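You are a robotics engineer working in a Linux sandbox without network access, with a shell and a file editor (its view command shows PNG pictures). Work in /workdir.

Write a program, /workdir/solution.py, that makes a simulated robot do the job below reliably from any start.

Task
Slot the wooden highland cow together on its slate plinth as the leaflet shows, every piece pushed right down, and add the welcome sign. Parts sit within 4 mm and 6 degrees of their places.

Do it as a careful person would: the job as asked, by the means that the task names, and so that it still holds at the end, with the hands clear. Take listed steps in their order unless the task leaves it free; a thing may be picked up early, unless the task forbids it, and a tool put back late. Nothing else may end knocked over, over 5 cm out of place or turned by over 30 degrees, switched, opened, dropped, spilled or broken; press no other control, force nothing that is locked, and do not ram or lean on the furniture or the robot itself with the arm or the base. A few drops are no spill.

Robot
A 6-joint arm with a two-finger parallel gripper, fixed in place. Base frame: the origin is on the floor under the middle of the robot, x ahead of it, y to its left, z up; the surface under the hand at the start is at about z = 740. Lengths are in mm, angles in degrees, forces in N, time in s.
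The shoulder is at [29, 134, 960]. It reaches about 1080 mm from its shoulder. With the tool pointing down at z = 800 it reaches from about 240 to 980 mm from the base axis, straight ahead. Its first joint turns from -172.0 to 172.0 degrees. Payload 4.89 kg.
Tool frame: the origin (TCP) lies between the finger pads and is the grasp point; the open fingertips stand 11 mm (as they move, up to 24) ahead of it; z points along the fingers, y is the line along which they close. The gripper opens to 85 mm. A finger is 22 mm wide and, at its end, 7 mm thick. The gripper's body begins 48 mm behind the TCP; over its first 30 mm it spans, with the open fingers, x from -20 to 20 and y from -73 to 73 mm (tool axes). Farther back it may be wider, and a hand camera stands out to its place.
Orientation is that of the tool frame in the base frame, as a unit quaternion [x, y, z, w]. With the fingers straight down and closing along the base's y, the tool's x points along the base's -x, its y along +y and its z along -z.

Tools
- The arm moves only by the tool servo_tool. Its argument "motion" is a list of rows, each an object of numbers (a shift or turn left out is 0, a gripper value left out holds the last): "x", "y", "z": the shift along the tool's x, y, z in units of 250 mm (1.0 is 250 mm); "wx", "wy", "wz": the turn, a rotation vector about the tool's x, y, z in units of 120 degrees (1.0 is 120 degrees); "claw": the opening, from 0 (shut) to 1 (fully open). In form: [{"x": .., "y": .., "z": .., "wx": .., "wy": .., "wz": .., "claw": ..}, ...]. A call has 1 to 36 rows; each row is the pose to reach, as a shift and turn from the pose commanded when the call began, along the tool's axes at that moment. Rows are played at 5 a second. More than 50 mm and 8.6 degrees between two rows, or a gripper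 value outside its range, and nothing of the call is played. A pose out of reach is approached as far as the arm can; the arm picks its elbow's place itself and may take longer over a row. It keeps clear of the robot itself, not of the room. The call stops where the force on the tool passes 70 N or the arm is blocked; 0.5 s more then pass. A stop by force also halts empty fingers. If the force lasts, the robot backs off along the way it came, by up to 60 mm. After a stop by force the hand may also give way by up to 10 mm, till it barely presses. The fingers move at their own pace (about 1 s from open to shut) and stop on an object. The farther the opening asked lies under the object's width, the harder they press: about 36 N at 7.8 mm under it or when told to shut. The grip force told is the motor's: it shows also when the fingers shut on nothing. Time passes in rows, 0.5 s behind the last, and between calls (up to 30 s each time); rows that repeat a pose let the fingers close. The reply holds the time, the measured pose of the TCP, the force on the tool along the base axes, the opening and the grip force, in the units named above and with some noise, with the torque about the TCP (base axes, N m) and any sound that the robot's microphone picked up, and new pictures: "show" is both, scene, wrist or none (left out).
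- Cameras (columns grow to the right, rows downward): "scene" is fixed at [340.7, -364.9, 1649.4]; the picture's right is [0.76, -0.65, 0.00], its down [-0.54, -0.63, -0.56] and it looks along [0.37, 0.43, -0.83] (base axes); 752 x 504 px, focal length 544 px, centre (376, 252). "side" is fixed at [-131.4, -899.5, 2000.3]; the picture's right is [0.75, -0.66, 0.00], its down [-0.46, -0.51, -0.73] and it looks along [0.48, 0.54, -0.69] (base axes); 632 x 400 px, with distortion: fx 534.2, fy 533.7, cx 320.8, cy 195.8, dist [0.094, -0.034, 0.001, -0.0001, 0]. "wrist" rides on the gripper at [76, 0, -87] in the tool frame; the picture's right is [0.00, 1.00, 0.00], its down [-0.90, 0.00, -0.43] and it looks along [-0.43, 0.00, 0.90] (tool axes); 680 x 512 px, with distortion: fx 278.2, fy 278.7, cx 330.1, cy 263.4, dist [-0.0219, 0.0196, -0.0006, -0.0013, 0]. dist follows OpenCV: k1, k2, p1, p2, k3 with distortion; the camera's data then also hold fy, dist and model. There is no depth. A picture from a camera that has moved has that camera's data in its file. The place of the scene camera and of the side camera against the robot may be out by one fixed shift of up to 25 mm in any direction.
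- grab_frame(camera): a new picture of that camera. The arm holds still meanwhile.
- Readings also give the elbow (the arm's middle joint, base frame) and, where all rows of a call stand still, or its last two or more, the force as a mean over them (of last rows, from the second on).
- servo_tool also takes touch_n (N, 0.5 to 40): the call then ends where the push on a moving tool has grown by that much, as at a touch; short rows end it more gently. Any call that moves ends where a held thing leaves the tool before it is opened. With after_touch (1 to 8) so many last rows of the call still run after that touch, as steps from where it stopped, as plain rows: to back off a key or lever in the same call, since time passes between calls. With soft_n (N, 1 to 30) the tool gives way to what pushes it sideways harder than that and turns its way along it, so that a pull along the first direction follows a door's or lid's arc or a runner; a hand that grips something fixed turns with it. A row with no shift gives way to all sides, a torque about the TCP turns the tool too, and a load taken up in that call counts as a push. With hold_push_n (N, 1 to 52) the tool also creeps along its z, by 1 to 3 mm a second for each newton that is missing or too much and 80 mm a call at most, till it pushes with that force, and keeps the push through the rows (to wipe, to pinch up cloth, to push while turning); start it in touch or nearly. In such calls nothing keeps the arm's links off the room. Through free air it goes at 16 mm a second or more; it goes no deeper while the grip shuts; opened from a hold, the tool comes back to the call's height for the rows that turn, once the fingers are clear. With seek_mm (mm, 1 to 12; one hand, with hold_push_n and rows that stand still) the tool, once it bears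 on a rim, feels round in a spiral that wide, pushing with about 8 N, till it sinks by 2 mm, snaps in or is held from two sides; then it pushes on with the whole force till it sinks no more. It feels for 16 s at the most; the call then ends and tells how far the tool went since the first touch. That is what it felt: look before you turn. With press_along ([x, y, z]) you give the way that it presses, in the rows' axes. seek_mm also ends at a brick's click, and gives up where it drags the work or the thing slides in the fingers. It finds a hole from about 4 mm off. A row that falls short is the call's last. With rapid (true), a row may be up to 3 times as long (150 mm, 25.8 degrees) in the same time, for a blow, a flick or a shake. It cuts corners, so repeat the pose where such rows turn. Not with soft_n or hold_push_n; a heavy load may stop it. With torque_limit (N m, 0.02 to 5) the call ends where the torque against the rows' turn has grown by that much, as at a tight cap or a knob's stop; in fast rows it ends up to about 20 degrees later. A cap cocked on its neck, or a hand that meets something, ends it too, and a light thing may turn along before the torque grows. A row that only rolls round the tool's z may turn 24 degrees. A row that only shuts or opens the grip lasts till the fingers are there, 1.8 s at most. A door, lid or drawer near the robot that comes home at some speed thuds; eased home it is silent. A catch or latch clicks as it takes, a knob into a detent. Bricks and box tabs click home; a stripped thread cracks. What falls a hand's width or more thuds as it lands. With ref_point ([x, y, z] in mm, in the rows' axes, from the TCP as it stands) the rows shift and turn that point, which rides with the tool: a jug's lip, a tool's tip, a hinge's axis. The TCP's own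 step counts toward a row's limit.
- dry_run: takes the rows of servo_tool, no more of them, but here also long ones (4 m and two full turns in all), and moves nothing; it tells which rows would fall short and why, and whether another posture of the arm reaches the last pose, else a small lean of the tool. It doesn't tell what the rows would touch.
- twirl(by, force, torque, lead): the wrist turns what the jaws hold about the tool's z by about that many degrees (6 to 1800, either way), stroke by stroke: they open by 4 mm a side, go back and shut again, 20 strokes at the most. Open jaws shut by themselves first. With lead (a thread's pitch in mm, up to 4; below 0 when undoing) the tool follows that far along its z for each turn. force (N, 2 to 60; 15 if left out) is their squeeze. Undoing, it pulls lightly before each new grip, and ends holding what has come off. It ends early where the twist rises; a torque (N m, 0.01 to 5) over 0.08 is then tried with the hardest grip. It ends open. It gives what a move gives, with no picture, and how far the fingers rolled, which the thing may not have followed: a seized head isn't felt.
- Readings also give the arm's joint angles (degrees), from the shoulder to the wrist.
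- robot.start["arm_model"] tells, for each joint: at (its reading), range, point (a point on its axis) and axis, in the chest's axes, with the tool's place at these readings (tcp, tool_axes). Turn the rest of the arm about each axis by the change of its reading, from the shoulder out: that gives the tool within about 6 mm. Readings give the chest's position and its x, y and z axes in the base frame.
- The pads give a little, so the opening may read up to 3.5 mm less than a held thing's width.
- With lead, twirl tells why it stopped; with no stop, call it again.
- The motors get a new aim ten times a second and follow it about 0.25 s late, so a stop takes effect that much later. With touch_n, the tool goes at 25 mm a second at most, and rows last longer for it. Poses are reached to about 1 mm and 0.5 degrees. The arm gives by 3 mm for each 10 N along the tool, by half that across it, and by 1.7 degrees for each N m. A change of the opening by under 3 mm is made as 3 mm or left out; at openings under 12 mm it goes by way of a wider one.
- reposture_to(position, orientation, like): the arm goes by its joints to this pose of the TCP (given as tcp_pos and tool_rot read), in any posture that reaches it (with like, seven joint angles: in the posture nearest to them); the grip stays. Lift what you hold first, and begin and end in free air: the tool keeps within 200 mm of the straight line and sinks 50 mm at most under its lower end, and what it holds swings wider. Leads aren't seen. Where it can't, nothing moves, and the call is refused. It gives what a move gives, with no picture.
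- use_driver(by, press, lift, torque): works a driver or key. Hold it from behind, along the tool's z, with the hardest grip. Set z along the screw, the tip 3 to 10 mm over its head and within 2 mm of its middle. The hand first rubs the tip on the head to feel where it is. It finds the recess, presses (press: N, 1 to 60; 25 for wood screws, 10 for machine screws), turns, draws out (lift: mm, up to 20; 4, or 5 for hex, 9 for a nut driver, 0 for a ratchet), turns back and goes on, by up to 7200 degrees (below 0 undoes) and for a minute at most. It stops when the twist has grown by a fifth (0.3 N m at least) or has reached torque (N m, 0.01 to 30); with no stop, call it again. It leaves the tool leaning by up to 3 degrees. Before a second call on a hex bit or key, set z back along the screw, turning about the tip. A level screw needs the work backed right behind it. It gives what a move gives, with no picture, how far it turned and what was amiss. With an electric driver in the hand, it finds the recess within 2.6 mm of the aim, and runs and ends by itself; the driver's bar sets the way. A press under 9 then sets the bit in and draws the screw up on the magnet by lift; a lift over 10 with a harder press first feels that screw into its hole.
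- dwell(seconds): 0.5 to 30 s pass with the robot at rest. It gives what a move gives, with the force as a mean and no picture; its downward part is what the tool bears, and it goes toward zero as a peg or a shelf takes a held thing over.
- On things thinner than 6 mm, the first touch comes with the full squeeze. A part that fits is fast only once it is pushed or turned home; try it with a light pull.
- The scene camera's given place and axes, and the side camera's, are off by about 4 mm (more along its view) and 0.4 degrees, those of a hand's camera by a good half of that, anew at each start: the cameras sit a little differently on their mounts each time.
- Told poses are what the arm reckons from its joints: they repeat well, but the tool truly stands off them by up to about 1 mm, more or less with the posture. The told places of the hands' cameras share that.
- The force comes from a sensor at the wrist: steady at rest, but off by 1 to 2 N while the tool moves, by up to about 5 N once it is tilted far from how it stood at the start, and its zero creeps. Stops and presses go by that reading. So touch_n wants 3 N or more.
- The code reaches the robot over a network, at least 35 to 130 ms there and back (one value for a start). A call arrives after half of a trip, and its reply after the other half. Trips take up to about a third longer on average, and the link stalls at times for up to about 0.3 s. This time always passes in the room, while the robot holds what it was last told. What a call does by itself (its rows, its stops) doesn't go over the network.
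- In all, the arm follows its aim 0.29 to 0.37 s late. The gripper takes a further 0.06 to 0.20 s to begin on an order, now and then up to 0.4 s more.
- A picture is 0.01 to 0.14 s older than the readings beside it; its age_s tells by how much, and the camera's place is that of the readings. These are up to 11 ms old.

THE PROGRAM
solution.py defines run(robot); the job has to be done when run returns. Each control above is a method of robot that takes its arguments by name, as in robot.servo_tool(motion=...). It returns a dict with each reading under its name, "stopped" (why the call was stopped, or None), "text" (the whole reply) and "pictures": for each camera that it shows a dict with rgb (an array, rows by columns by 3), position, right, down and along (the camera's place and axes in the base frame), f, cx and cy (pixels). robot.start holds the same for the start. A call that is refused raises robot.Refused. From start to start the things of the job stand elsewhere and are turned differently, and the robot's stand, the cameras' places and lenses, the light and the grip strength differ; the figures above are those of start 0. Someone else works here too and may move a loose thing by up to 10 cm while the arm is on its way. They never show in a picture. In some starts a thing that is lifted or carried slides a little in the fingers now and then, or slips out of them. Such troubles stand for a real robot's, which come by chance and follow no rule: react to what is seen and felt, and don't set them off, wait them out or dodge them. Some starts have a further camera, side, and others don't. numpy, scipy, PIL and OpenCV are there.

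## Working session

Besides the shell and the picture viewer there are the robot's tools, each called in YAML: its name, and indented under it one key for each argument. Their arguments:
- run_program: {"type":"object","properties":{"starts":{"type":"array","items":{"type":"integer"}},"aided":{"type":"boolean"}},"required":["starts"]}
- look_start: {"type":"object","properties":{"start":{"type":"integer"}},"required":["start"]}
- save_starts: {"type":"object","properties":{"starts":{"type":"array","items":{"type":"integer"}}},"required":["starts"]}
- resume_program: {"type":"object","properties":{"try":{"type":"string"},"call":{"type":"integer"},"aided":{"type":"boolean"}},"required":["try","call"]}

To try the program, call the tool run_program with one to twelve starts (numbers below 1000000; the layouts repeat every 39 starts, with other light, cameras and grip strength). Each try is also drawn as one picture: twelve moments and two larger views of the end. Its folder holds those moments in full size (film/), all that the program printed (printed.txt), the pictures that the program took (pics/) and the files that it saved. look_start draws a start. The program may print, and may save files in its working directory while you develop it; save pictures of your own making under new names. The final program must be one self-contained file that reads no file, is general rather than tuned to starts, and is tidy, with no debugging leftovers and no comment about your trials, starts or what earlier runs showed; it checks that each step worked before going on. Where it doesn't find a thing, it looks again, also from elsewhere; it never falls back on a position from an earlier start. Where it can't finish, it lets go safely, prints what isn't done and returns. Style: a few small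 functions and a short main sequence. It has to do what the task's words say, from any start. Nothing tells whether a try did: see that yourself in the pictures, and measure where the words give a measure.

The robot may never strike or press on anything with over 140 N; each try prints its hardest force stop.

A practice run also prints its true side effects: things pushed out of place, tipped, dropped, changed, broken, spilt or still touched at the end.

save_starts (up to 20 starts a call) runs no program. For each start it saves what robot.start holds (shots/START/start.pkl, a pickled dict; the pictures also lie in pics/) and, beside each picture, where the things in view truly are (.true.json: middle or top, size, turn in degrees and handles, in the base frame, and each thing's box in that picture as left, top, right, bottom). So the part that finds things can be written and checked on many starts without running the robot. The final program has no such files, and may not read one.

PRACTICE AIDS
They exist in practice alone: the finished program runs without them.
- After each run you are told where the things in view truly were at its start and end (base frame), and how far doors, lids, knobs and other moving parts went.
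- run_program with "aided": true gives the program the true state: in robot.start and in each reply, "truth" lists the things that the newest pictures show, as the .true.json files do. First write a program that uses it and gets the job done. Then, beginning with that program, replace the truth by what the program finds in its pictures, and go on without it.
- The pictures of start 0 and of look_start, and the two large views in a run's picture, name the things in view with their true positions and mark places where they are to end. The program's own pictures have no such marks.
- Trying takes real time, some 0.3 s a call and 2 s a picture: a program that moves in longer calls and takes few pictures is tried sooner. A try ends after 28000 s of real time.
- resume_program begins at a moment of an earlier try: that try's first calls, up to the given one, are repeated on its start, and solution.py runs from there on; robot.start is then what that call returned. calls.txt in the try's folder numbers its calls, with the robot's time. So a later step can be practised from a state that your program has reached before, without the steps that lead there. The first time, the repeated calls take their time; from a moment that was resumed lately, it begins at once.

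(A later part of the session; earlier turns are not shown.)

View /workdir/v/a.png

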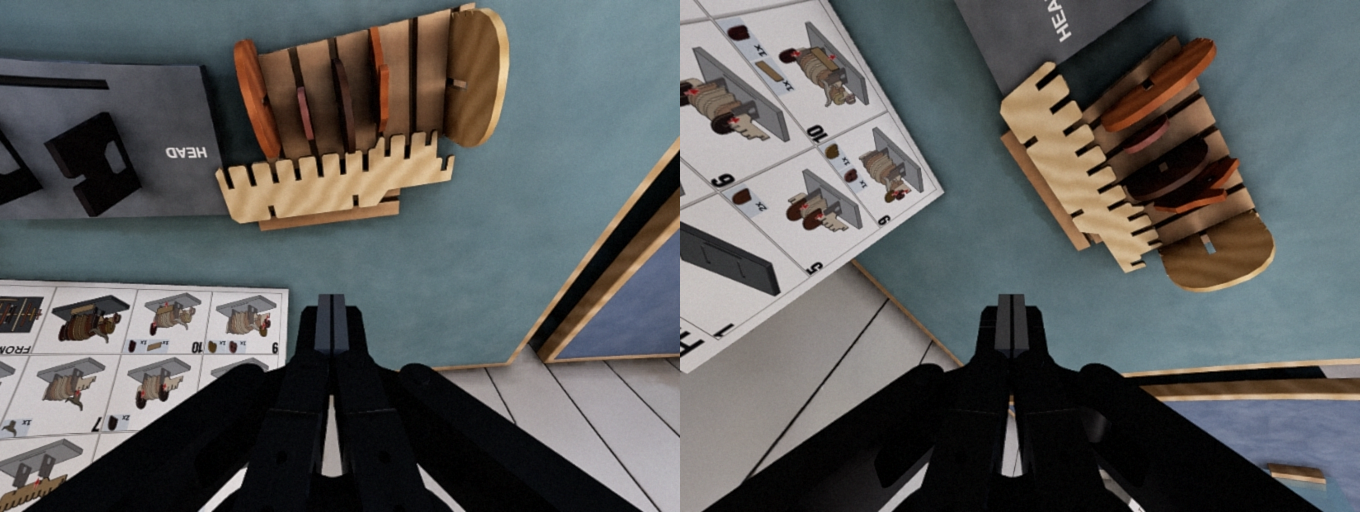

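```bash
cd /workdir && ls && wc -l src/*.py && cat src/a_geom.py src/b_kit.py src/c_vision.py
```

```text
__pycache__
aided.py
arm.py
base.py
build.sh
data.py
dev.py
ev.py
geo.py
hook.py
mont.py
outl.py
pics
rect.py
res.py
runs
shots
solution.py
src
start0
t1.py
t2.py
t3.py
t4.py
tab.py
truth.py
v
x.py
   56 src/a_geom.py
  125 src/b_kit.py
  141 src/c_vision.py
  126 src/d_find.py
   95 src/e_arm.py
  325 src/f_job.py
  868 total
"""Slots the wooden highland cow together on its plinth and adds the welcome sign.

Lengths are in mm, angles in degrees, poses are 4 x 4 matrices in the base frame.
Things are found by fitting the edges of their shapes to the wrist camera's pictures.
"""
import itertools

import cv2
import numpy as np
from scipy.optimize import least_squares, linear_sum_assignment
from scipy.spatial.transform import Rotation

# ---------------------------------------------------------------- poses

inv = np.linalg.inv
norm = np.linalg.norm


def at(x=0.0, y=0.0, z=0.0):
    pose = np.eye(4)
    pose[:3, 3] = x, y, z
    return pose


def twist(v):
    """The pose of a shift v[:3] and a rotation vector v[3:]."""
    pose = at(*v[:3])
    pose[:3, :3] = cv2.Rodrigues(np.radians(np.array(v[3:], float)))[0]
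    return pose


def untwist(pose):
    return np.r_[pose[:3, 3], Rotation.from_matrix(pose[:3, :3]).as_rotvec(degrees=True)]


def rx(angle):
    return twist([0, 0, 0, angle, 0, 0])


def ry(angle):
    return twist([0, 0, 0, 0, angle, 0])


def rz(angle):
    return twist([0, 0, 0, 0, 0, angle])


def apply(pose, points):
    return np.asarray(points) @ pose[:3, :3].T + pose[:3, 3]


def yaw_of(pose):
    return np.degrees(np.arctan2(pose[1, 0], pose[0, 0]))


X, Y, Z, RX, RY, RZ = np.eye(6)


# ---------------------------------------------------------------- the kit

TABLE = 740.0
THICK = 6.0       # of every piece
SLOT = 6.8        # width of every slot
FOOT = 6.0        # height of the slots' floors over the table, in holders and plinth
PLINTH_TOP = 20.0


class Shape:
    """An outline in the x-z plane of `frame`, with a thickness along its y."""

    def __init__(self, outline, thickness=THICK, frame=np.eye(4), holes=(), above=-1e3):
        self.outline = np.array(outline, float)
        self.to_flat = inv(frame)
        (x0, z0), (x1, z1) = self.outline.min(0), self.outline.max(0)
        self.low, self.high = np.array([x0, -thickness / 2, z0]), np.array([x1, thickness / 2, z1])
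        solid = np.zeros((int(4 * (z1 - z0)) + 2, int(4 * (x1 - x0)) + 2), np.uint8)
        cv2.fillPoly(solid, [np.int32(4 * (self.outline - (x0, z0)))], 1)
        self.solid = cv2.erode(solid, np.ones((5, 5)), borderValue=0) > 0
        ends = []
        for loop in [self.outline, *map(np.array, holes)]:
            for before, a, b in zip(np.roll(loop, 1, 0), loop, np.roll(loop, -1, 0)):
                near, far = (a[0], self.low[1], a[1]), (a[0], self.high[1], a[1])
                ends += [(near, (b[0], near[1], b[1])), (far, (b[0], far[1], b[1]))]
                if (a - before) @ (b - a) < 0.8 * norm(a - before) * norm(b - a):
                    ends.append((near, far))
        points, steps = [], []
        for a, b in apply(frame, ends):
            count = max(1, round(norm(b - a) / 2.5))
            if min(a[2], b[2]) > above:
                points += [a + (b - a) * (k + 0.5) / count for k in range(count)]
                steps += [(b - a) / count] * count
        self.points, self.steps = np.array(points), np.array(steps)

    def hides(self, pose, eye, points):
        """Which of the points this shape hides from the eye."""
        local = self.to_flat @ inv(pose)
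        eye = apply(local, eye)
        rays = apply(local, points) - eye + 1e-9
        a, b = (self.low + 0.4 - eye) / rays, (self.high - 0.4 - eye) / rays
        enter, leave = np.minimum(a, b).max(1).clip(0), np.maximum(a, b).min(1).clip(max=1)
        hidden = enter < leave
        depth = np.linspace(enter[hidden], leave[hidden], 14)
        cells = np.int32(4 * (eye + depth[..., None] * rays[hidden] - self.low))
        hidden[hidden] = self.solid[cells[..., 2], cells[..., 0]].any(0)
        return hidden


def mirrored(half):
    return half + [(-x, z) for x, z in half[::-1] if x]


def slotted(side, depth):
    """A symmetric piece: `side` runs up from its foot, the slot opens downward."""
    return Shape(mirrored([(SLOT / 2, depth), (SLOT / 2, 2), (SLOT / 2 + 2, 0)] + side))


def dome(width, height, shaggy=True):
    w = width / 2
    curve = np.array([(0, 1), (.31, .988), (.584, .938), (.776, .854), (.892, .741), (.969, .595), (1, .38)])
    curve = curve[::-1] * (w, height)
    side = []
    for x in np.arange(11, w - 8, 9) if shaggy else ():
        side += [(x - 2.5, 0), (x, 7), (x + 2.5, 0)]
    side += [(w - 5, 0), (w, 7)]
    for z in np.arange(16, 0.6 * height, 11) if shaggy else ():
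        lower, upper = np.interp([z - 4.5, z], curve[:, 1], curve[:, 0])
        side += [(lower, z - 4.5), (upper - 4.5, z + 2), (upper, z)]
    return side + [(x, z) for x, z in curve if z > side[-1][1] + 2]


def notch(x, rim, floor, way):
    """A slot at x with a chamfered mouth, for an outline that runs along `way` (+1 or -1)."""
    w, inward = way * SLOT / 2, np.sign(floor - rim) * 2
    return [(x - w - 2 * way, rim), (x - w, rim + inward), (x - w, floor),
            (x + w, floor), (x + w, rim + inward), (x + w + 2 * way, rim)]


def backbone():
    outline = [(-95, 7.6), (-88.6, 0)] + notch(-48, 0, 17, 1) + notch(48, 0, 17, 1)
    outline += [(72.5, 0), (84.6, 18), (156, 20.5), (156, 47)] + notch(146, 47, 32, -1) + [(136, 47), (133, 75)]
    for x, floor in (125, 61), (104, 50), (83, 55):
        outline += notch(x, 75, floor, -1)
    outline += [(74.2, 75), (69.7, 65)]
    for x in 60, 36, 12, -12, -36, -60, -84:
        outline += notch(x, 65, 42, -1)
    return Shape(outline + [(-95, 59.7)])


def holder(length, width, slots):
    """A block with slots along its x."""
    outline = [(-width / 2, 18), (-width / 2, 0), (width / 2, 0), (width / 2, 18)]
    for y in sorted(slots, reverse=True):
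        outline += [(y + SLOT / 2, 18), (y + SLOT / 2, FOOT), (y - SLOT / 2, FOOT), (y - SLOT / 2, 18)]
    return Shape(outline, length, rz(90), above=17)


def box(x, y, width, length):
    return [(x + i * width / 2, y + j * length / 2) for i, j in ((-1, -1), (1, -1), (1, 1), (-1, 1))]


# A piece's origin is the middle of its foot (the backbone's: between its legs), z is up.
SHAPES = {
    'legs': Shape(mirrored([(8, 44), (14, 34), (14, 0), (33, 0), (35, 2), (35, 16), (29, 89), (5.4, 89),
                            (3.4, 87), (3.4, 71)])),
    'backbone': backbone(),
    'large rib': slotted(dome(94, 97), 53),
    'medium rib': slotted(dome(84, 86), 49),
    'small rib': slotted(dome(72, 74), 44),
    'horns': slotted([(16, 0), (20.5, 5), (20.5, 37), (23, 40), (41, 40), (59.5, 49.5), (66, 70), (53, 58.5),
                      (38, 52.5), (0, 56.5)], 22),
    'face': slotted([(17, 0), (26, 25), (26, 41), (41, 40), (46, 47.5), (27, 57), (16.5, 68)], 30),
    'muzzle': slotted(dome(42, 43, shaggy=False), 22),
    'fringe': slotted(dome(54, 47), 15),
    'sign': Shape(mirrored([(49, 0), (50, 1), (50, 34), (46, 38)])),
    'tail': slotted(dome(48, 64), 36),
}
LEG_SLOTS, SIGN_SLOT = (38, -58), -56
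# The plinth's origin is on the table under its middle; y points to the head, the sign is toward -x.
PLINTH = Shape(box(0, 0, 140, 260), PLINTH_TOP, at(z=PLINTH_TOP / 2) @ rx(-90), above=PLINTH_TOP - 1,
               holes=[box(0, y, 70.8, SLOT) for y in LEG_SLOTS] + [box(SIGN_SLOT, 0, SLOT, 101.8)])
RACK_PITCH = 34


# ---------------------------------------------------------------- vision

TIP = 24.2        # how far the nearly shut fingertips stand ahead of the TCP


def gripper_shape(opening):
    w = opening / 2
    side = [(w + 10, TIP + 3), (w + 17, TIP - 5), (w + 19, TIP - 38), (w + 37, TIP - 46), (76, TIP - 95), (76, -110)]
    return Shape(mirrored(side), 34, rz(90))


class View:
    """A picture of the wrist camera; `mount` corrects the camera's told place."""

    def __init__(self, picture, tool, opening, mount):
        self.told = at(*picture['position'])
        axes = np.array([picture[k] for k in ('right', 'down', 'along')]).T
        self.told[:3, :3] = Rotation.from_matrix(axes).as_matrix()
        self.mount, self.tool, self.gripper = mount, tool, gripper_shape(opening)
        self.focal = np.array([picture['f'], picture.get('fy', picture['f'])])
        self.centre = np.array([picture['cx'], picture['cy']])
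        self.dist = picture.get('dist', np.zeros(5))
        self.image = cv2.GaussianBlur(np.float32(picture['rgb']), (0, 0), 0.8)
        scale = 8 * np.sqrt(cv2.blur(self.image, (7, 7)).mean(2, keepdims=True) / 100 + 0.2)
        self.slopes = [cv2.Sobel(self.image, -1, *way) / scale for way in ((1, 0), (0, 1))]

    @property
    def camera(self):
        return self.told @ self.mount

    def project(self, points):
        local = apply(inv(self.camera), points)
        x, y = np.moveaxis(local[..., :2] / local[..., 2:].clip(1), -1, 0).clip(-3, 3)
        k1, k2, p1, p2, k3 = self.dist
        r = x * x + y * y
        radial = 1 + r * (k1 + r * (k2 + r * k3))
        return np.stack([x * radial + 2 * p1 * x * y + p2 * (r + 2 * x * x),
                         y * radial + 2 * p2 * x * y + p1 * (r + 2 * y * y)], -1) * self.focal + self.centre

    def sees(self, points, things):
        """Which points are in the picture and not behind the gripper or one of the things."""
        pixels = self.project(points)
        seen = ((pixels > 4) & (pixels < np.array(self.image.shape[1::-1]) - 5)).all(-1)
        for shape, pose in [(self.gripper, self.tool), *things]:
            seen[seen] = ~shape.hides(pose, self.camera[:3, 3], points[seen])
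        return seen


def sample(image, pixels):
    return cv2.remap(image, np.float32(pixels), None, cv2.INTER_LINEAR, borderMode=cv2.BORDER_REPLICATE)


class Edges:
    """The visible edge points of some things in a view, and the picture's edges that lie near each."""

    def __init__(self, view, things, others, reach):
        points = np.vstack([apply(pose, shape.points) for shape, pose in things])
        steps = np.vstack([shape.steps @ pose[:3, :3].T for shape, pose in things])
        seen = view.sees(points, [*things, *others])
        self.view, self.points = view, points[seen]
        self.pixels = view.project(self.points)
        along = view.project(self.points + steps[seen]) - self.pixels
        length = norm(along, axis=1) + 1e-6
        self.weight = length.clip(max=4) / 4
        self.normal = along[:, ::-1] * (1, -1) / length[:, None]
        self.found, self.strength = np.zeros((2, len(length), 6))
        if len(length):
            self.search(np.arange(-reach - 1, reach + 1.1, 0.5))

    def search(self, offsets):
        nx, ny = self.normal.T[..., None, None]
        line = self.pixels[:, None] + offsets[:, None] * self.normal[:, None]
        gx, gy = (sample(slope, line) for slope in self.view.slopes)
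        across, along = norm(gx * nx + gy * ny, axis=2), norm(gy * nx - gx * ny, axis=2)
        a, b, c = across[:, :-4], across[:, 2:-2], across[:, 4:]
        peak = (b > across[:, 1:-3]) & (b >= across[:, 3:-1])
        place = offsets[2:-2] + ((c - a) / (2 * (2 * b - a - c).clip(1e-3))).clip(-0.5, 0.5)
        clear = (b - 1.5 * along[:, 2:-2] - 1).clip(0) * peak
        strength = clear / (clear + 4)
        best = np.argsort(-strength, axis=1)[:, :6]
        self.found, self.strength = (np.take_along_axis(v, best, 1) for v in (place, strength))

    def shift(self, motion):
        """How far, in pixels across the edges, a motion takes the points."""
        return ((self.view.project(apply(motion, self.points)) - self.pixels) * self.normal).sum(1)

    def nearest(self, shift, spread):
        """For edges shifted so far: the best picture edge of each, and how well it fits."""
        fit = self.strength * np.exp(-0.5 * ((self.found - shift[:, None]) / spread) ** 2)
        rows, best = np.arange(len(fit)), fit.argmax(1)
        return self.found[rows, best], fit[rows, best] * self.weight


def best_on_grid(edges, slopes, spans, reach):
    """Tries all combinations of the free motions within their spans, a pixel or so apart."""
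    offsets = np.arange(-reach, reach + 0.1, 0.5)
    table = np.vstack([np.stack([e.nearest(np.full(len(e.points), t), 1.2)[1] for t in offsets], 1) for e in edges])
    keep = np.linspace(0, len(table) - 1, min(len(table), 700)).astype(int)
    table, slopes = np.pad(table[keep], ((0, 0), (1, 1))), np.vstack(slopes)[keep]
    counts = np.ceil(spans * np.sqrt((slopes ** 2).mean(0)) / 1.2).astype(int).clip(1, 12)
    grid = np.array(list(itertools.product(*(np.linspace(-s, s, 2 * n + 1) for s, n in zip(spans, counts)))))
    cells = np.rint(2 * (np.float32(grid) @ np.float32(slopes.T) + reach) + 1).astype(int).clip(0, len(offsets) + 1)
    score = table[np.arange(len(table)), cells].sum(1)
    return grid[(score * (1 - 0.03 * ((grid / spans) ** 2).sum(1))).argmax()]


def fit(views, pose, parts, motions, others=()):
    """Moves a body of parts (shape, pose in the body) by the motions (twists, each as long as the
    search is to go) till its edges lie on those of the views. Gives the pose and a score from 0 to 1."""
    motions = np.array(motions, float)
    spans = norm(motions, axis=1)
    units = motions / spans[:, None]
    moved = np.zeros(len(spans))
    for coarse in True, False:
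        placed = pose @ twist(moved @ units)
        things = [(shape, placed @ local) for shape, local in parts]
        edges = [Edges(view, things, others, 3) for view in views]
        if sum(e.weight.sum() for e in edges) < 5:
            return pose, 0.0
        nudges = [pose @ twist(moved @ units + 0.1 * unit) @ inv(placed) for unit in units]
        slopes = [np.stack([10 * e.shift(nudge) for nudge in nudges], 1) for e in edges]
        step = np.zeros(len(spans))
        if coarse:
            reach = int(min(30, np.percentile(np.abs(np.vstack(slopes)) @ spans, 90) + 2))
            for e in edges:
                if len(e.points):
                    e.search(np.arange(-reach - 1, reach + 1.1, 0.5))
            step = best_on_grid(edges, slopes, spans, reach)
        for spread in (1.2, 1.0) if coarse else (1.0, 0.8, 0.7, 0.7, 0.7):
            matrix = np.diag(2 / spans ** 2)
            pull = -matrix @ (moved + step)
            for e, slope in zip(edges, slopes):
                found, weight = e.nearest(slope @ step, spread)
                matrix = matrix + slope.T * weight @ slope
                pull = pull + slope.T * weight @ (found - slope @ step)
            step = step + np.linalg.solve(matrix, pull)
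        moved = moved + step
    support = sum(e.nearest(slope @ step, 0.9)[1].sum() for e, slope in zip(edges, slopes))
    return pose @ twist(moved @ units), support / (5 + sum(e.weight.sum() for e in edges))
```

```bash
cd /workdir && cat src/d_find.py src/e_arm.py
```

```text
# ---------------------------------------------------------------- finding things

CELL = 2.0        # of the maps of the table


class Piece:
    def __init__(self, name, local=np.eye(4)):
        self.name, self.shape, self.local = name, SHAPES[name], local


class Stand:
    """A loose thing on the table that pieces stand in: a rack, a holder or the plinth."""

    def __init__(self, name, shape, pieces=(), slots=()):
        self.name, self.shape, self.pieces, self.slots = name, shape, list(pieces), slots
        self.half = np.abs(shape.points[:, :2]).max(0)
        self.pose = None

    def covers(self, pose, points, margin=0):
        return (np.abs(apply(inv(pose), points)[..., :2]) < self.half + margin).all(-1)

    def parts(self):
        return [(self.shape, np.eye(4))] + [(piece.shape, piece.local) for piece in self.pieces]

    def things(self, but=None):
        return [(self.shape, self.pose)] + [(p.shape, self.pose @ p.local) for p in self.pieces if p is not but]


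def level_grid(centre, half, height):
    xs, ys = (np.arange(c - h, c + h, CELL) for c, h in zip(centre, half))
    return np.stack(np.meshgrid(xs, ys, [height]), -1)[:, :, 0]


def edge_map(views, grid):
    """The views' edges laid on a level grid, as complex numbers with twice the edges' angle."""
    total, count = 0, 0.3
    for view in views:
        seen = view.sees(grid.reshape(-1, 3), []).reshape(grid.shape[:2])
        flat = np.sqrt(sample(view.image, view.project(grid)).clip(0) + 20)
        square = ((cv2.Sobel(flat, -1, 1, 0) + 1j * cv2.Sobel(flat, -1, 0, 1)) ** 2).sum(2)
        total, count = total + seen * square / (np.abs(square) + 12), count + seen
    return total / count


def candidates(views, shape, centre, half, yaws, count):
    """Poses at which the top face of the shape best matches the views."""
    grid = level_grid(centre, half, TABLE + shape.points[0, 2])
    edges = edge_map(views, grid)
    maps = [cv2.GaussianBlur(np.float32(part), (0, 0), 0.8) for part in (edges.real, edges.imag)]
    radius = int(norm(shape.points[:, :2], axis=1).max() / CELL) + 2
    scores = []
    for yaw in yaws:
        cells = np.rint(apply(rz(yaw), shape.points) / CELL).astype(int) + radius
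        steps = apply(rz(yaw), shape.steps)
        kernel = np.zeros((2 * radius + 1,) * 2, complex)
        kernel[cells[:, 1], cells[:, 0]] = -np.exp(2j * np.arctan2(steps[:, 1], steps[:, 0]))
        scores.append(sum(cv2.filter2D(m, -1, np.float32(k), borderType=cv2.BORDER_CONSTANT)
                          for m, k in zip(maps, (kernel.real, kernel.imag))))
    best, turn = np.max(scores, 0), np.argmax(scores, 0)
    rows, cols = np.nonzero((best == cv2.dilate(best, np.ones((7, 7)))) & (best > 0))
    order = np.argsort(-best[rows, cols])[:count]
    return [at(*grid[r, c, :2], TABLE) @ rz(yaws[turn[r, c]]) for r, c in zip(rows[order], cols[order])]


def placings(views, stand, poses, others=()):
    """The stand fitted from each of the poses, as (pose, score), the best first."""
    fits = [fit(views, pose, stand.parts(), [6 * X, 6 * Y, 2.5 * RZ], others) for pose in poses]
    return sorted(fits, key=lambda found: -found[1])


def arrange(views, stands):
    """Where on the table the stands are: the best fitting places at which none overlaps another."""
    options = []
    for stand in stands:
        poses = candidates(views, stand.shape, (850, 0), (330, 700), np.arange(-90, 90, 2.0), 10)
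        options.append(placings(views, stand, [pose @ rz(turn) for pose in poses for turn in (0, 180)])[:12])
    for choice in sorted(itertools.product(*options), key=lambda choice: -sum(score for _, score in choice)):
        pairs = itertools.permutations(zip(stands, choice), 2)
        if not any(a.covers(p, apply(q, b.shape.points[::6]), -5).any() for (a, (p, _)), (b, (q, _)) in pairs):
            return choice
    return [(None, 0.0)] * len(stands)


def identify(views, racks, names):
    """Finds out which of the named pieces stands in which slot of the racks."""
    slots = [(rack, at(0, y, FOOT)) for rack in racks for y in rack.slots]
    for _ in range(2):
        scores = []
        for rack, local in slots:
            others = [(rack.shape, rack.pose)]
            others += [(p.shape, rack.pose @ p.local) for p in rack.pieces if not np.allclose(p.local, local)]
            fits = {name: fit(views, rack.pose @ local, [(SHAPES[name], np.eye(4))], [2 * X, Y], others)[1]
                    for name in set(names)}
            scores.append([fits[name] for name in names])
        for rack in racks:
            rack.pieces = []
        for row, column in zip(*linear_sum_assignment(scores, maximize=True)):
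            slots[row][0].pieces.append(Piece(names[column], slots[row][1]))


def calibrate(views, plinth, mount):
    """Corrects the camera's place on the hand, so that the views of the bare plinth agree with each other."""
    matches = []
    for view in views:
        pose, _ = fit([view], plinth.pose, plinth.parts(), [8 * X, 8 * Y, 2 * RZ])
        pose, score = fit([view], pose, plinth.parts(), [2 * X, 2 * Y, 7 * Z, RZ])
        if score > 0.4:
            edges = Edges(view, [(plinth.shape, pose)], [], 3)
            found, weight = edges.nearest(np.zeros(len(edges.points)), 0.9)
            matches.append((edges, apply(inv(pose), edges.points), found, np.sqrt(weight)))
    if len(matches) < len(views) - 1:
        return False

    def misfit(v):
        mount[:] = twist(v[:6])
        errors = [v / (2.5, 2.5, 4, 0.25, 0.25, 0.25, 30, 30, 30)]
        for edges, points, found, weight in matches:
            pixels = edges.view.project(apply(plinth.pose @ at(*v[6:8]) @ rz(v[8]), points))
            errors.append(weight * (((pixels - edges.pixels) * edges.normal).sum(1) - found) / 1.5)
        return np.concatenate(errors)

    best = least_squares(misfit, np.zeros(9)).x
    mount[:], plinth.pose = twist(best[:6]), plinth.pose @ at(*best[6:8]) @ rz(best[8])
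    return True


# ---------------------------------------------------------------- the arm

DOWN = ry(180)    # the fingers point down and the camera is toward -x
CLEAR = 955.0     # with the TCP at this height, the empty hand passes over everything


class Trouble(Exception):
    """A step didn't work."""


def reachable(pose):
    along = pose[:3, 2]
    wrist = pose[:3, 3] - 242 * along - (60, 0, 960)
    azimuth = np.arctan2(wrist[1], wrist[0]) - np.arcsin(min(1, 134 / norm(wrist[:2])))
    across = np.array([-np.sin(azimuth), np.cos(azimuth), 0])
    link = np.cross(along, across)
    return norm(wrist - 100 * link / norm(link) - 134 * across) < 804


def leaned(pose, pivot=None):
    """The pose, leaned toward the robot about the pivot (or the fingertips) till the arm reaches it."""
    x, y, z = apply(pose, (0, 0, TIP)) if pivot is None else pivot
    frame = at(x, y, z) @ rz(np.degrees(np.arctan2(y, x)))
    poses = [frame @ ry(-angle) @ inv(frame) @ pose for angle in range(50)]
    return next(filter(reachable, poses), poses[-1])


def raised(pose, height):
    return at(z=max(0, height - pose[2, 3])) @ pose


class Arm:
    """Keeps track of the commanded pose, `aim`, from which the rows of a call are counted."""

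    def __init__(self, robot):
        self.robot, self.reply, self.mount = robot, robot.start, np.eye(4)
        self.aim = self.pose

    @property
    def pose(self):
        pose = at(*self.reply['tcp_pos'])
        pose[:3, :3] = Rotation.from_quat(self.reply['tool_rot']).as_matrix()
        return pose

    @property
    def holds(self):
        return 3 < self.reply['opening'] < 9

    def move(self, goal=None, opening=None, step=45, turn=8, rest=0, **options):
        """Goes straight to the goal, by rows of `step` mm and `turn` degrees. Tells whether nothing stopped it."""
        way = np.zeros(6) if goal is None else untwist(inv(self.aim) @ goal)
        count = int(np.clip(np.ceil(max(norm(way[:3]) / step, norm(way[3:]) / turn)), 1, 36 - rest))
        grip = {} if opening is None else {'claw': float(opening) / 85}
        rows = [dict(zip(('x', 'y', 'z', 'wx', 'wy', 'wz'), (way * share / np.repeat((250, 120), 3)).tolist()), **grip)
                for share in np.minimum(np.arange(1, count + rest + 1) / count, 1)]
        self.reply = self.robot.servo_tool(motion=rows, **options)
        stopped = self.reply['stopped']
        if 'measured one' in (stopped or '') or 'out of reach' in self.reply['text']:
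            self.aim = self.pose
            return False
        if stopped:
            got = untwist(inv(self.aim) @ self.pose)[:3]
            way = way * np.clip(got @ way[:3] / (way[:3] @ way[:3] + 1e-9), 0, 1)
        self.aim = self.aim @ twist(way)
        return not stopped

    def settle(self, goal, **options):
        """Goes to a goal in free air, and brings the aim in line with the measured pose there."""
        if self.move(goal, rest=1, **options):
            self.aim = self.aim @ twist(untwist(inv(self.aim) @ self.pose) * np.repeat((0.7, 0.3), 3))

    def look(self, goal, **options):
        self.settle(goal, show='wrist', **options)
        return View(self.reply['pictures']['wrist'], self.pose, self.reply['opening'], self.mount)

    def rise(self, height=CLEAR):
        if self.aim[2, 3] < height - 2:
            self.move(leaned(raised(self.aim, height)))

    def look_at(self, point, yaw, sides, height=CLEAR):
        """Views of the point from above, with the hand so far to each side."""
        self.rise(height - 10)
        above = at(*point[:2], height) @ rz(yaw) @ DOWN
        return [self.look(leaned(above @ at(-25, side), point)) for side in sides]

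    def lower(self, goal, push=4):
        """Goes down to the goal by touch, with a light push where it sticks. Gives the way that is left."""
        while not self.move(goal, step=3, touch_n=8) and self.pose[2, 3] > goal[2, 3] + 1.5:
            stuck = self.pose[2, 3]
            self.move(at(z=-push) @ self.aim, step=2, rest=2)
            if self.pose[2, 3] > stuck - push / 2:
                break
        return self.pose[2, 3] - goal[2, 3]
```

```bash
cd /workdir && cat src/f_job.py; cat build.sh hook.py
```

```text
# ---------------------------------------------------------------- the job

def rack(count):
    slots = RACK_PITCH * (np.arange(count) - (count - 1) / 2)
    return Stand('rack', holder(100, RACK_PITCH * count - 2, slots), slots=slots)


def across(y, z):
    return at(0, y - 10, z)


# In the leaflet's order: the piece, its seat on the plinth, the height of the rim of its slot.
STEPS = [('legs', at(0, y, FOOT), PLINTH_TOP) for y in LEG_SLOTS] + [
    ('backbone', across(0, 60) @ rz(90), 95),
    ('large rib', across(12, 49), 125), ('large rib', across(-12, 49), 125),
    ('medium rib', across(36, 53), 125), ('medium rib', across(-36, 53), 125),
    ('small rib', across(60, 58), 125), ('small rib', across(-60, 58), 125),
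    ('horns', across(83, 93), 135), ('face', across(104, 80), 135),
    ('muzzle', across(146, 70), 107), ('fringe', across(125, 106), 135),
    ('sign', at(SIGN_SLOT, 0, FOOT) @ rz(-90), PLINTH_TOP), ('tail', across(-84, 66), 125)]
# Where the fingertips hold a piece (x, z), and how low over the table they fit in between its neighbours.
GRIPS = {'legs': (0, 64, 0), 'backbone': (0, 40, 0), 'large rib': (0, 72, 126.5), 'medium rib': (0, 64, 126.5),
         'small rib': (-17, 52, 114), 'horns': (0, 36, 136.5), 'face': (0, 50, 144), 'muzzle': (-17, 25, 102),
         'fringe': (0, 30, 143), 'sign': (38, 25, 0), 'tail': (0, 45, 126.5)}
LONG = 'backbone', 'sign'     # these have holders of their own, and go along the plinth
AROUND = (0, 0), (0, 1.5), (0, -1.5), (3.5, 0), (-3.5, 0), (0, 3.5), (0, -3.5), (7, 0), (-7, 0)


def about(point, turn):
    return at(*point) @ turn @ inv(at(*point))


def plan_grip(piece, rest, mouth):
    """The tool's pose on the piece, and how far its holder is to be tipped, to stay in reach at both ends."""
    x, z, _ = GRIPS[piece.name]
    for angle in sorted(range(-42, 43), key=abs):
        turn, tip = (rz(180), angle) if piece.name in LONG else (ry(angle), 0)
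        hand = at(x, 0, z) @ turn @ DOWN @ at(z=-TIP)
        tipped = rest @ about((0, -15 * np.sign(tip), -FOOT), rx(tip))
        astride = rest @ about((x, 0, (z + piece.shape.high[2]) / 2), rx(tip)) @ hand
        if all(map(reachable, (astride, tipped @ at(z=40) @ hand, mouth @ hand))):
            return hand, tip, astride, tipped
    raise Trouble(f'the {piece.name} is out of reach')


class Job:
    def __init__(self, robot):
        self.arm = Arm(robot)
        self.plinth = Stand('plinth', PLINTH)
        self.racks = [rack(6), rack(7)]
        self.holders = [Stand("backbone's holder", holder(170, 44, [0]), [Piece('backbone', at(5, 0, FOOT))]),
                        Stand("sign's holder", holder(120, 44, [0]), [Piece('sign', at(0, 0, FOOT))])]
        self.stands = [self.plinth, *self.racks, *self.holders]

    def things(self, but=None):
        return [thing for stand in self.stands if stand is not but for thing in stand.things(but)]

    def skyline(self):
        return max(pose[2, 3] + shape.points[:, 2].max() for shape, pose in self.things())

    # ------------------------------------------------------------ looking

    def sweep(self, x, yaw):
        self.arm.rise(1020)
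        return [self.arm.look(leaned(at(x, y, 1020) @ rz(yaw) @ DOWN)) for y in np.linspace(-450, 420, 6)]

    def find_plinth(self, views):
        plinth = self.plinth
        (plinth.pose, score), = arrange(views, [plinth])
        if score > 0.4:
            near = [self.arm.look(leaned(plinth.pose @ at(z=z) @ rz(yaw) @ DOWN))
                    for z, yaw in ((280, 90), (170, 90), (170, 0), (170, -90), (280, 0))]
            if calibrate(near, plinth, self.arm.mount):
                print('plinth', plinth.pose[:2, 3], yaw_of(plinth.pose), 'mount', untwist(self.arm.mount))
                return
        plinth.pose = None

    def survey(self):
        """Finds the stands, and which piece is where."""
        views = []
        for x, yaw in (830, 90), (900, 0), (740, 45):
            views += self.sweep(x, yaw)
            if self.plinth.pose is None:
                self.find_plinth(views)
            found = arrange(views, self.stands[1:])
            if self.plinth.pose is not None and min(score for _, score in found) > 0.3:
                break
        else:
            raise Trouble('the kit was not found')
        for stand, (pose, _), way in zip(self.stands[1:], found, (X, X, None, -Y)):
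            stand.pose = pose if way is None or pose[:3, 0] @ way[:3] > 0 else pose @ rz(180)
        views = [view for stand in self.racks for view in self.follow(stand, sides=(-130, 0, 130), height=980)]
        identify(views, self.racks, [name for name, _, _ in STEPS if name not in LONG])
        print([[p.name for p in r.pieces] for r in self.racks])

    def follow(self, stand, point=(0, 0, 20), turn=0, sides=(-70, 70), height=CLEAR):
        """Looks at a point of the stand, and measures anew where it is, even if it has been moved."""
        for _ in range(4):
            known, yaw = stand.pose, yaw_of(stand.pose)
            views = self.arm.look_at(apply(known, point), yaw + turn, sides, height)
            others = self.things(but=stand)
            pose, score = placings(views, stand, [known], others)[0]
            nearby = candidates(views, stand.shape, known[:2, 3], (250, 250), yaw + np.arange(-44, 45, 2.0), 5)
            rivals = placings(views, stand, nearby, others)
            print(' follow', stand.name, untwist(inv(known) @ pose)[[0, 1, 5]], score, max([s for p, s in rivals if norm(p[:3, 3] - pose[:3, 3]) > 5] + [0.]))
            if rivals and rivals[0][1] > score + 0.05:
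                pose, score = rivals[0]
            if score < 0.25:
                sides, height = (-150, 0, 150), 1040
                continue
            stand.pose = pose
            if norm(pose[:3, 3] - known[:3, 3]) < 20:
                return views
            print('! moved', stand.name)
        raise Trouble(f'the {stand.name} was not found')

    def stays(self, stand, view):
        pose, score = placings([view], stand, [stand.pose], self.things(but=stand))[0]
        print(' stays', stand.name, untwist(inv(stand.pose) @ pose)[[0, 1, 5]], score)
        return score > 0.22 and norm(pose[:3, 3] - stand.pose[:3, 3]) < 4

    def measure(self, stand, piece):
        """Where in its slot the piece stands, and how it leans."""
        x, z, _ = GRIPS[piece.name]
        views = self.follow(stand, apply(piece.local, (x, 0, z)), 180 * (piece.name in LONG))
        upright = at(*piece.local[:3, 3])
        fits = [fit(views, stand.pose @ upright @ at(x), [(piece.shape, np.eye(4))], [6 * X, 6 * RX], self.things(piece))
                for x in (0, -10, 10, -20, 20)]
        pose, score = max(fits, key=lambda found: found[1] + 0.03 * (found is fits[0]))
        print(' measure', piece.name, untwist(inv(stand.pose @ upright) @ pose)[[0, 3]], np.array([f[1] for f in fits]))
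        if score < 0.2:
            raise Trouble(f'the {piece.name} is not in its slot')
        piece.local = inv(stand.pose) @ pose
        return pose

    # ------------------------------------------------------------ handling

    def check_hold(self, piece):
        if not self.arm.holds:
            raise Trouble(f'the {piece.name} is not in the hand')

    def pick(self, stand, piece, mouth):
        """Takes the piece out of its stand. Gives the tool's pose in the piece's frame."""
        arm, (x, z, _) = self.arm, GRIPS[piece.name]
        depth = piece.shape.high[2] - z
        for _ in range(3):
            rest = self.measure(stand, piece)
            hand, tip, astride, tipped = plan_grip(piece, rest, mouth)
            hover = leaned(astride @ at(z=-depth - 12) if tip else at(z=depth + 12) @ astride)
            arm.move(leaned(raised(hover, self.skyline() + TIP + 15)), opening=16 + depth * abs(np.tan(np.radians(tip))))
            if self.stays(stand, arm.look(hover, step=30)):
                break
        else:
            raise Trouble(f'the {stand.name} does not stay in its place')
        if not arm.move(astride, step=5, rest=1, touch_n=6):
            arm.move(hover, step=10)
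            raise Trouble(f'the fingers did not get round the {piece.name}')
        if tip:
            arm.move(tipped @ hand, opening=12, step=3)
        arm.move(opening=0, rest=5)
        print('grip', piece.name, 'tip', tip, 'tilt', np.degrees(np.arcsin(hand[0, 2])), arm.reply['opening'])
        self.check_hold(piece)
        stand.pieces.remove(piece)
        arm.move(tipped @ at(z=25) @ hand, step=6)
        self.check_hold(piece)
        return hand

    def carry(self, piece, hand, pose):
        """Takes the held piece high over a pose on the plinth, and sees that the plinth is in its place."""
        arm, plinth = self.arm, self.plinth
        for _ in range(3):
            over = leaned(raised(plinth.pose @ pose, self.skyline() + 15) @ hand)
            arm.rise(over[2, 3])
            self.check_hold(piece)
            view = arm.look(over)
            self.check_hold(piece)
            if self.stays(plinth, view):
                return
            self.follow(plinth, turn=yaw_of(over @ DOWN) - yaw_of(plinth.pose), height=over[2, 3] + 20)

    def insert(self, piece, hand, seat, clearance, slack):
        """Lowers the held piece into the slot, trying round about where it meets a rim."""
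        centre, stops = np.zeros(2), []
        for shift in AROUND:
            left = self.try_slot(piece, hand, seat @ at(*(centre + shift)), clearance)
            print(' insert', piece.name, centre + shift, left, self.arm.reply['contact_force'])
            if left < slack:
                return
            if stops and left < min(stops) - 6:
                centre = centre + shift
            stops.append(left)
        # A piece that has slid down in the fingers is home early, and deeper than anywhere round about.
        if self.try_slot(piece, hand, seat @ at(*centre), clearance) > min(16, max(stops) - 8):
            raise Trouble(f'the {piece.name} does not go into its slot')

    def try_slot(self, piece, hand, seat, clearance):
        arm, mouth = self.arm, seat @ at(z=clearance) @ hand
        if arm.aim[2, 3] < mouth[2, 3] - 1:
            arm.move(raised(arm.aim, mouth[2, 3]), step=10)
        arm.settle(mouth, step=15)
        left = arm.lower(seat @ hand)
        self.check_hold(piece)
        return left

    def press(self, piece, seat):
        """Pushes the piece down with the shut fingers, and feels that its top is at the right height."""
        arm, x = self.arm, seat[1, 3] + 10
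        height = {'horns': 56.5, 'backbone': 65}.get(piece.name, piece.shape.high[2])
        point = self.plinth.pose @ seat @ at(0, 5 * (piece.name == 'muzzle'), height)
        lift = max(25, arm.aim[2, 3] + 8 - TIP - point[2, 3])
        above = leaned(point @ at(z=lift) @ rz(180 * (piece.name in LONG)) @ DOWN @ at(z=-TIP))
        arm.move(raised(arm.aim, above[2, 3]), step=10)
        arm.move(above, opening=0, rest=2)
        goal = at(z=-lift) @ above
        arm.lower(goal)
        # Beyond the legs, a firm push would tip the backbone.
        arm.move(at(z=-6 if abs(x) < 50 else -1) @ arm.aim, step=3, rest=2)
        high = arm.pose[2, 3] - goal[2, 3]
        print(' press', piece.name, high, arm.reply['contact_force'])
        arm.move(above, step=15)
        if high > 2.5:
            raise Trouble(f'the {piece.name} does not go right down')

    def slot_in(self, piece, hand, seat, rim):
        arm, (_, z, lowest) = self.arm, GRIPS[piece.name]
        short = max(0, lowest + 11 * abs(hand[0, 2]) - seat[2, 3] - z)
        self.carry(piece, hand, seat)
        self.insert(piece, hand, self.plinth.pose @ seat @ at(z=short), rim + 18 - seat[2, 3] - short, max(2.5, 7 - short))
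        # Between two ribs there is just room for a finger, if it keeps a little to the outer one.
        outward = 1.2 * np.sign(seat[1, 3] + 10) * (rim > 100)
        arm.move(at(*outward * self.plinth.pose[:3, 1]) @ arm.aim, opening=12.3, rest=3)
        if piece.name == 'legs':
            arm.move(at(z=40) @ arm.aim, step=15)
        else:
            self.press(piece, seat)

    def slot_sign(self, piece, hand):
        """The ribs overhang the sign's slot: wedges the leaning sign in it, and tips it upright with one finger."""
        arm, plinth = self.arm, self.plinth

        def edge_at(x, z):
            return at(x, 0, z) @ rz(-90) @ rx(20) @ at(y=THICK / 2)

        def finger_at(x, z, lean, opening):
            return plinth.pose @ at(x, -38, z) @ ry(-lean) @ at(opening / 2, 0, TIP) @ rz(90) @ DOWN

        self.carry(piece, hand, edge_at(-110, 50))
        arm.move(plinth.pose @ edge_at(-110, 50) @ hand)
        arm.settle(plinth.pose @ edge_at(-65, 34) @ hand, step=10)
        felt = not arm.move(plinth.pose @ edge_at(-65, 14) @ hand, step=1.5, touch_n=4)
        self.check_hold(piece)
        slid = (arm.pose @ inv(edge_at(-65, PLINTH_TOP) @ hand))[2, 3] - TABLE
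        print(' sign slid', slid, felt)
        hand = at(z=slid / np.cos(np.radians(20))) @ hand
        arm.move(at(z=4) @ arm.aim, step=4)
        arm.settle(plinth.pose @ edge_at(-57.2, 24) @ hand, step=4)
        arm.move(plinth.pose @ edge_at(-57.2, 14) @ hand, step=1.5, touch_n=4)
        print(' sign touch', apply(inv(plinth.pose) @ arm.pose @ inv(hand), (0, -3, 0)), arm.reply['contact_force'])
        arm.move(plinth.pose @ edge_at(-59.3, 15.8) @ hand, step=2, rest=2)
        print(' sign wedge', apply(inv(plinth.pose) @ arm.pose @ inv(hand), (0, -3, 0)), arm.reply['contact_force'])
        self.check_hold(piece)
        arm.move(finger_at(-67.1, 41.2, 26, 14), opening=14, rest=2)
        for lean in 35, 52:
            arm.move(finger_at(-67.1, 41.2, lean, 14), turn=5, rest=1)
        arm.move(finger_at(-58.3, 39, 52, 14), step=1.5, rest=3)
        arm.move(finger_at(-75, 55, 52, 14), step=8)
        arm.move(finger_at(-75, 55, 55, 0), opening=0, rest=2)
        arm.move(finger_at(-52, 55, 55, 0))
        felt = not arm.move(finger_at(-52, 44, 55, 0), step=2, touch_n=8)
        high = arm.pose[2, 3] - finger_at(-52, 47.7, 55, 0)[2, 3]
        print(' sign press', high, felt)
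        arm.move(finger_at(-80, 65, 55, 0), step=15)
        arm.move(finger_at(-110, 185, 20, 0) @ rz(45))
        if not felt or high > 2.5:
            raise Trouble('the sign is not in its slot')

    def check_seat(self, piece):
        plinth = self.plinth
        pose = plinth.pose @ piece.local
        views = self.arm.look_at(pose[:3, 3] - (60 * (piece.name == 'sign'), 0, 0), yaw_of(plinth.pose), (-60, 60), 965)
        found, score = fit(views, pose, [(piece.shape, np.eye(4))], [3 * X, 3 * Y, 8 * Z], self.things(piece))
        print(' seat', piece.name, untwist(inv(pose) @ found)[:3], score)

    def add(self, name, seat, rim):
        """One step of the leaflet."""
        goal = self.plinth.pose @ seat
        stand, piece = min(((stand, piece) for stand in self.stands[1:] for piece in stand.pieces if piece.name == name),
                           key=lambda pair: norm((pair[0].pose @ pair[1].local - goal)[:3, 3]))
        for _ in range(3):
            try:
                hand = self.pick(stand, piece, raised(goal, TABLE + rim + 20))
                if name == 'sign':
                    self.slot_sign(piece, hand)
                else:
                    self.slot_in(piece, hand, seat, rim)
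                piece.local = seat
                self.plinth.pieces.append(piece)
                self.check_seat(piece)
                return
            except Trouble as trouble:
                print('!', trouble, self.arm.pose[:3, 3])
                if self.arm.holds:
                    raise
                spot = self.arm.pose[:3, 3]
                self.arm.look_at((*spot[:2], 760), 0, (-120, 0, 120), 990)
                self.arm.look_at((*spot[:2], 760), 60, (-80, 80), 990)
                if piece not in stand.pieces:
                    stand.pieces.append(piece)
        raise Trouble(f'the {name} is lost')


def run(robot):
    job = Job(robot)
    done = 0
    try:
        job.survey()
        for step in STEPS:
            job.add(*step)
            done += 1
        print('Done')
    except Trouble as trouble:
        print(f'Not done, as {trouble}:', ', '.join(name for name, _, _ in STEPS[done:]))
    job.arm.rise(1020)
#!/bin/sh
cd /workdir
if [ "$1" = final ]; then cat src/*.py > solution.py; else cat src/*.py hook.py $1 > solution.py; fi
python -m py_compile solution.py


# ---- dev hook
import pickle as _pk, builtins as _bi, sys as _sys
np.set_printoptions(suppress=True, precision=2, linewidth=200)
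_LOG = open('log.txt', 'w'); _OUT = open('data.pkl', 'wb'); _N = [0]; _TRUTH = [None]
def print(*A):
    t = ' '.join('%.2f' % a if isinstance(a, (float, np.floating)) else str(a) for a in A)
    _LOG.write('#%d ' % _N[0] + t + '\n'); _LOG.flush()
    if t.startswith(('Not done', '!', 'Done')): _bi.print(t[:300])
_move, _look = Arm.move, Arm.look
def _m(self, goal=None, *a, **k):
    ok = _move(self, goal, *a, **k); _N[0] += 1; r = self.reply
    if not ok:
        print('  stop', _sys._getframe(1).f_code.co_name, r['tcp_pos'], r['opening'], r['contact_force'], (r['stopped'] or 'OUT OF REACH')[:70])
    return ok
def _l(self, goal, **k):
    v = _look(self, goal, **k); r = self.reply; c = dict(r['pictures']['wrist']); c['rgb'] = cv2.imencode('.png', c['rgb'])[1]
    f = _sys._getframe(1); tags = []
    while f and f.f_code.co_name != 'run':
        if not f.f_code.co_name.startswith('<'): tags.append(f.f_code.co_name)
        f = f.f_back
    _pk.dump(dict(tag=' '.join(tags), cam=c, truth=r.get('truth'), tcp=r['tcp_pos'], rot=r['tool_rot'], opening=r['opening'], call=_N[0], mount=self.mount), _OUT); _OUT.flush()
    return v
Arm.move, Arm.look = _m, _l
```

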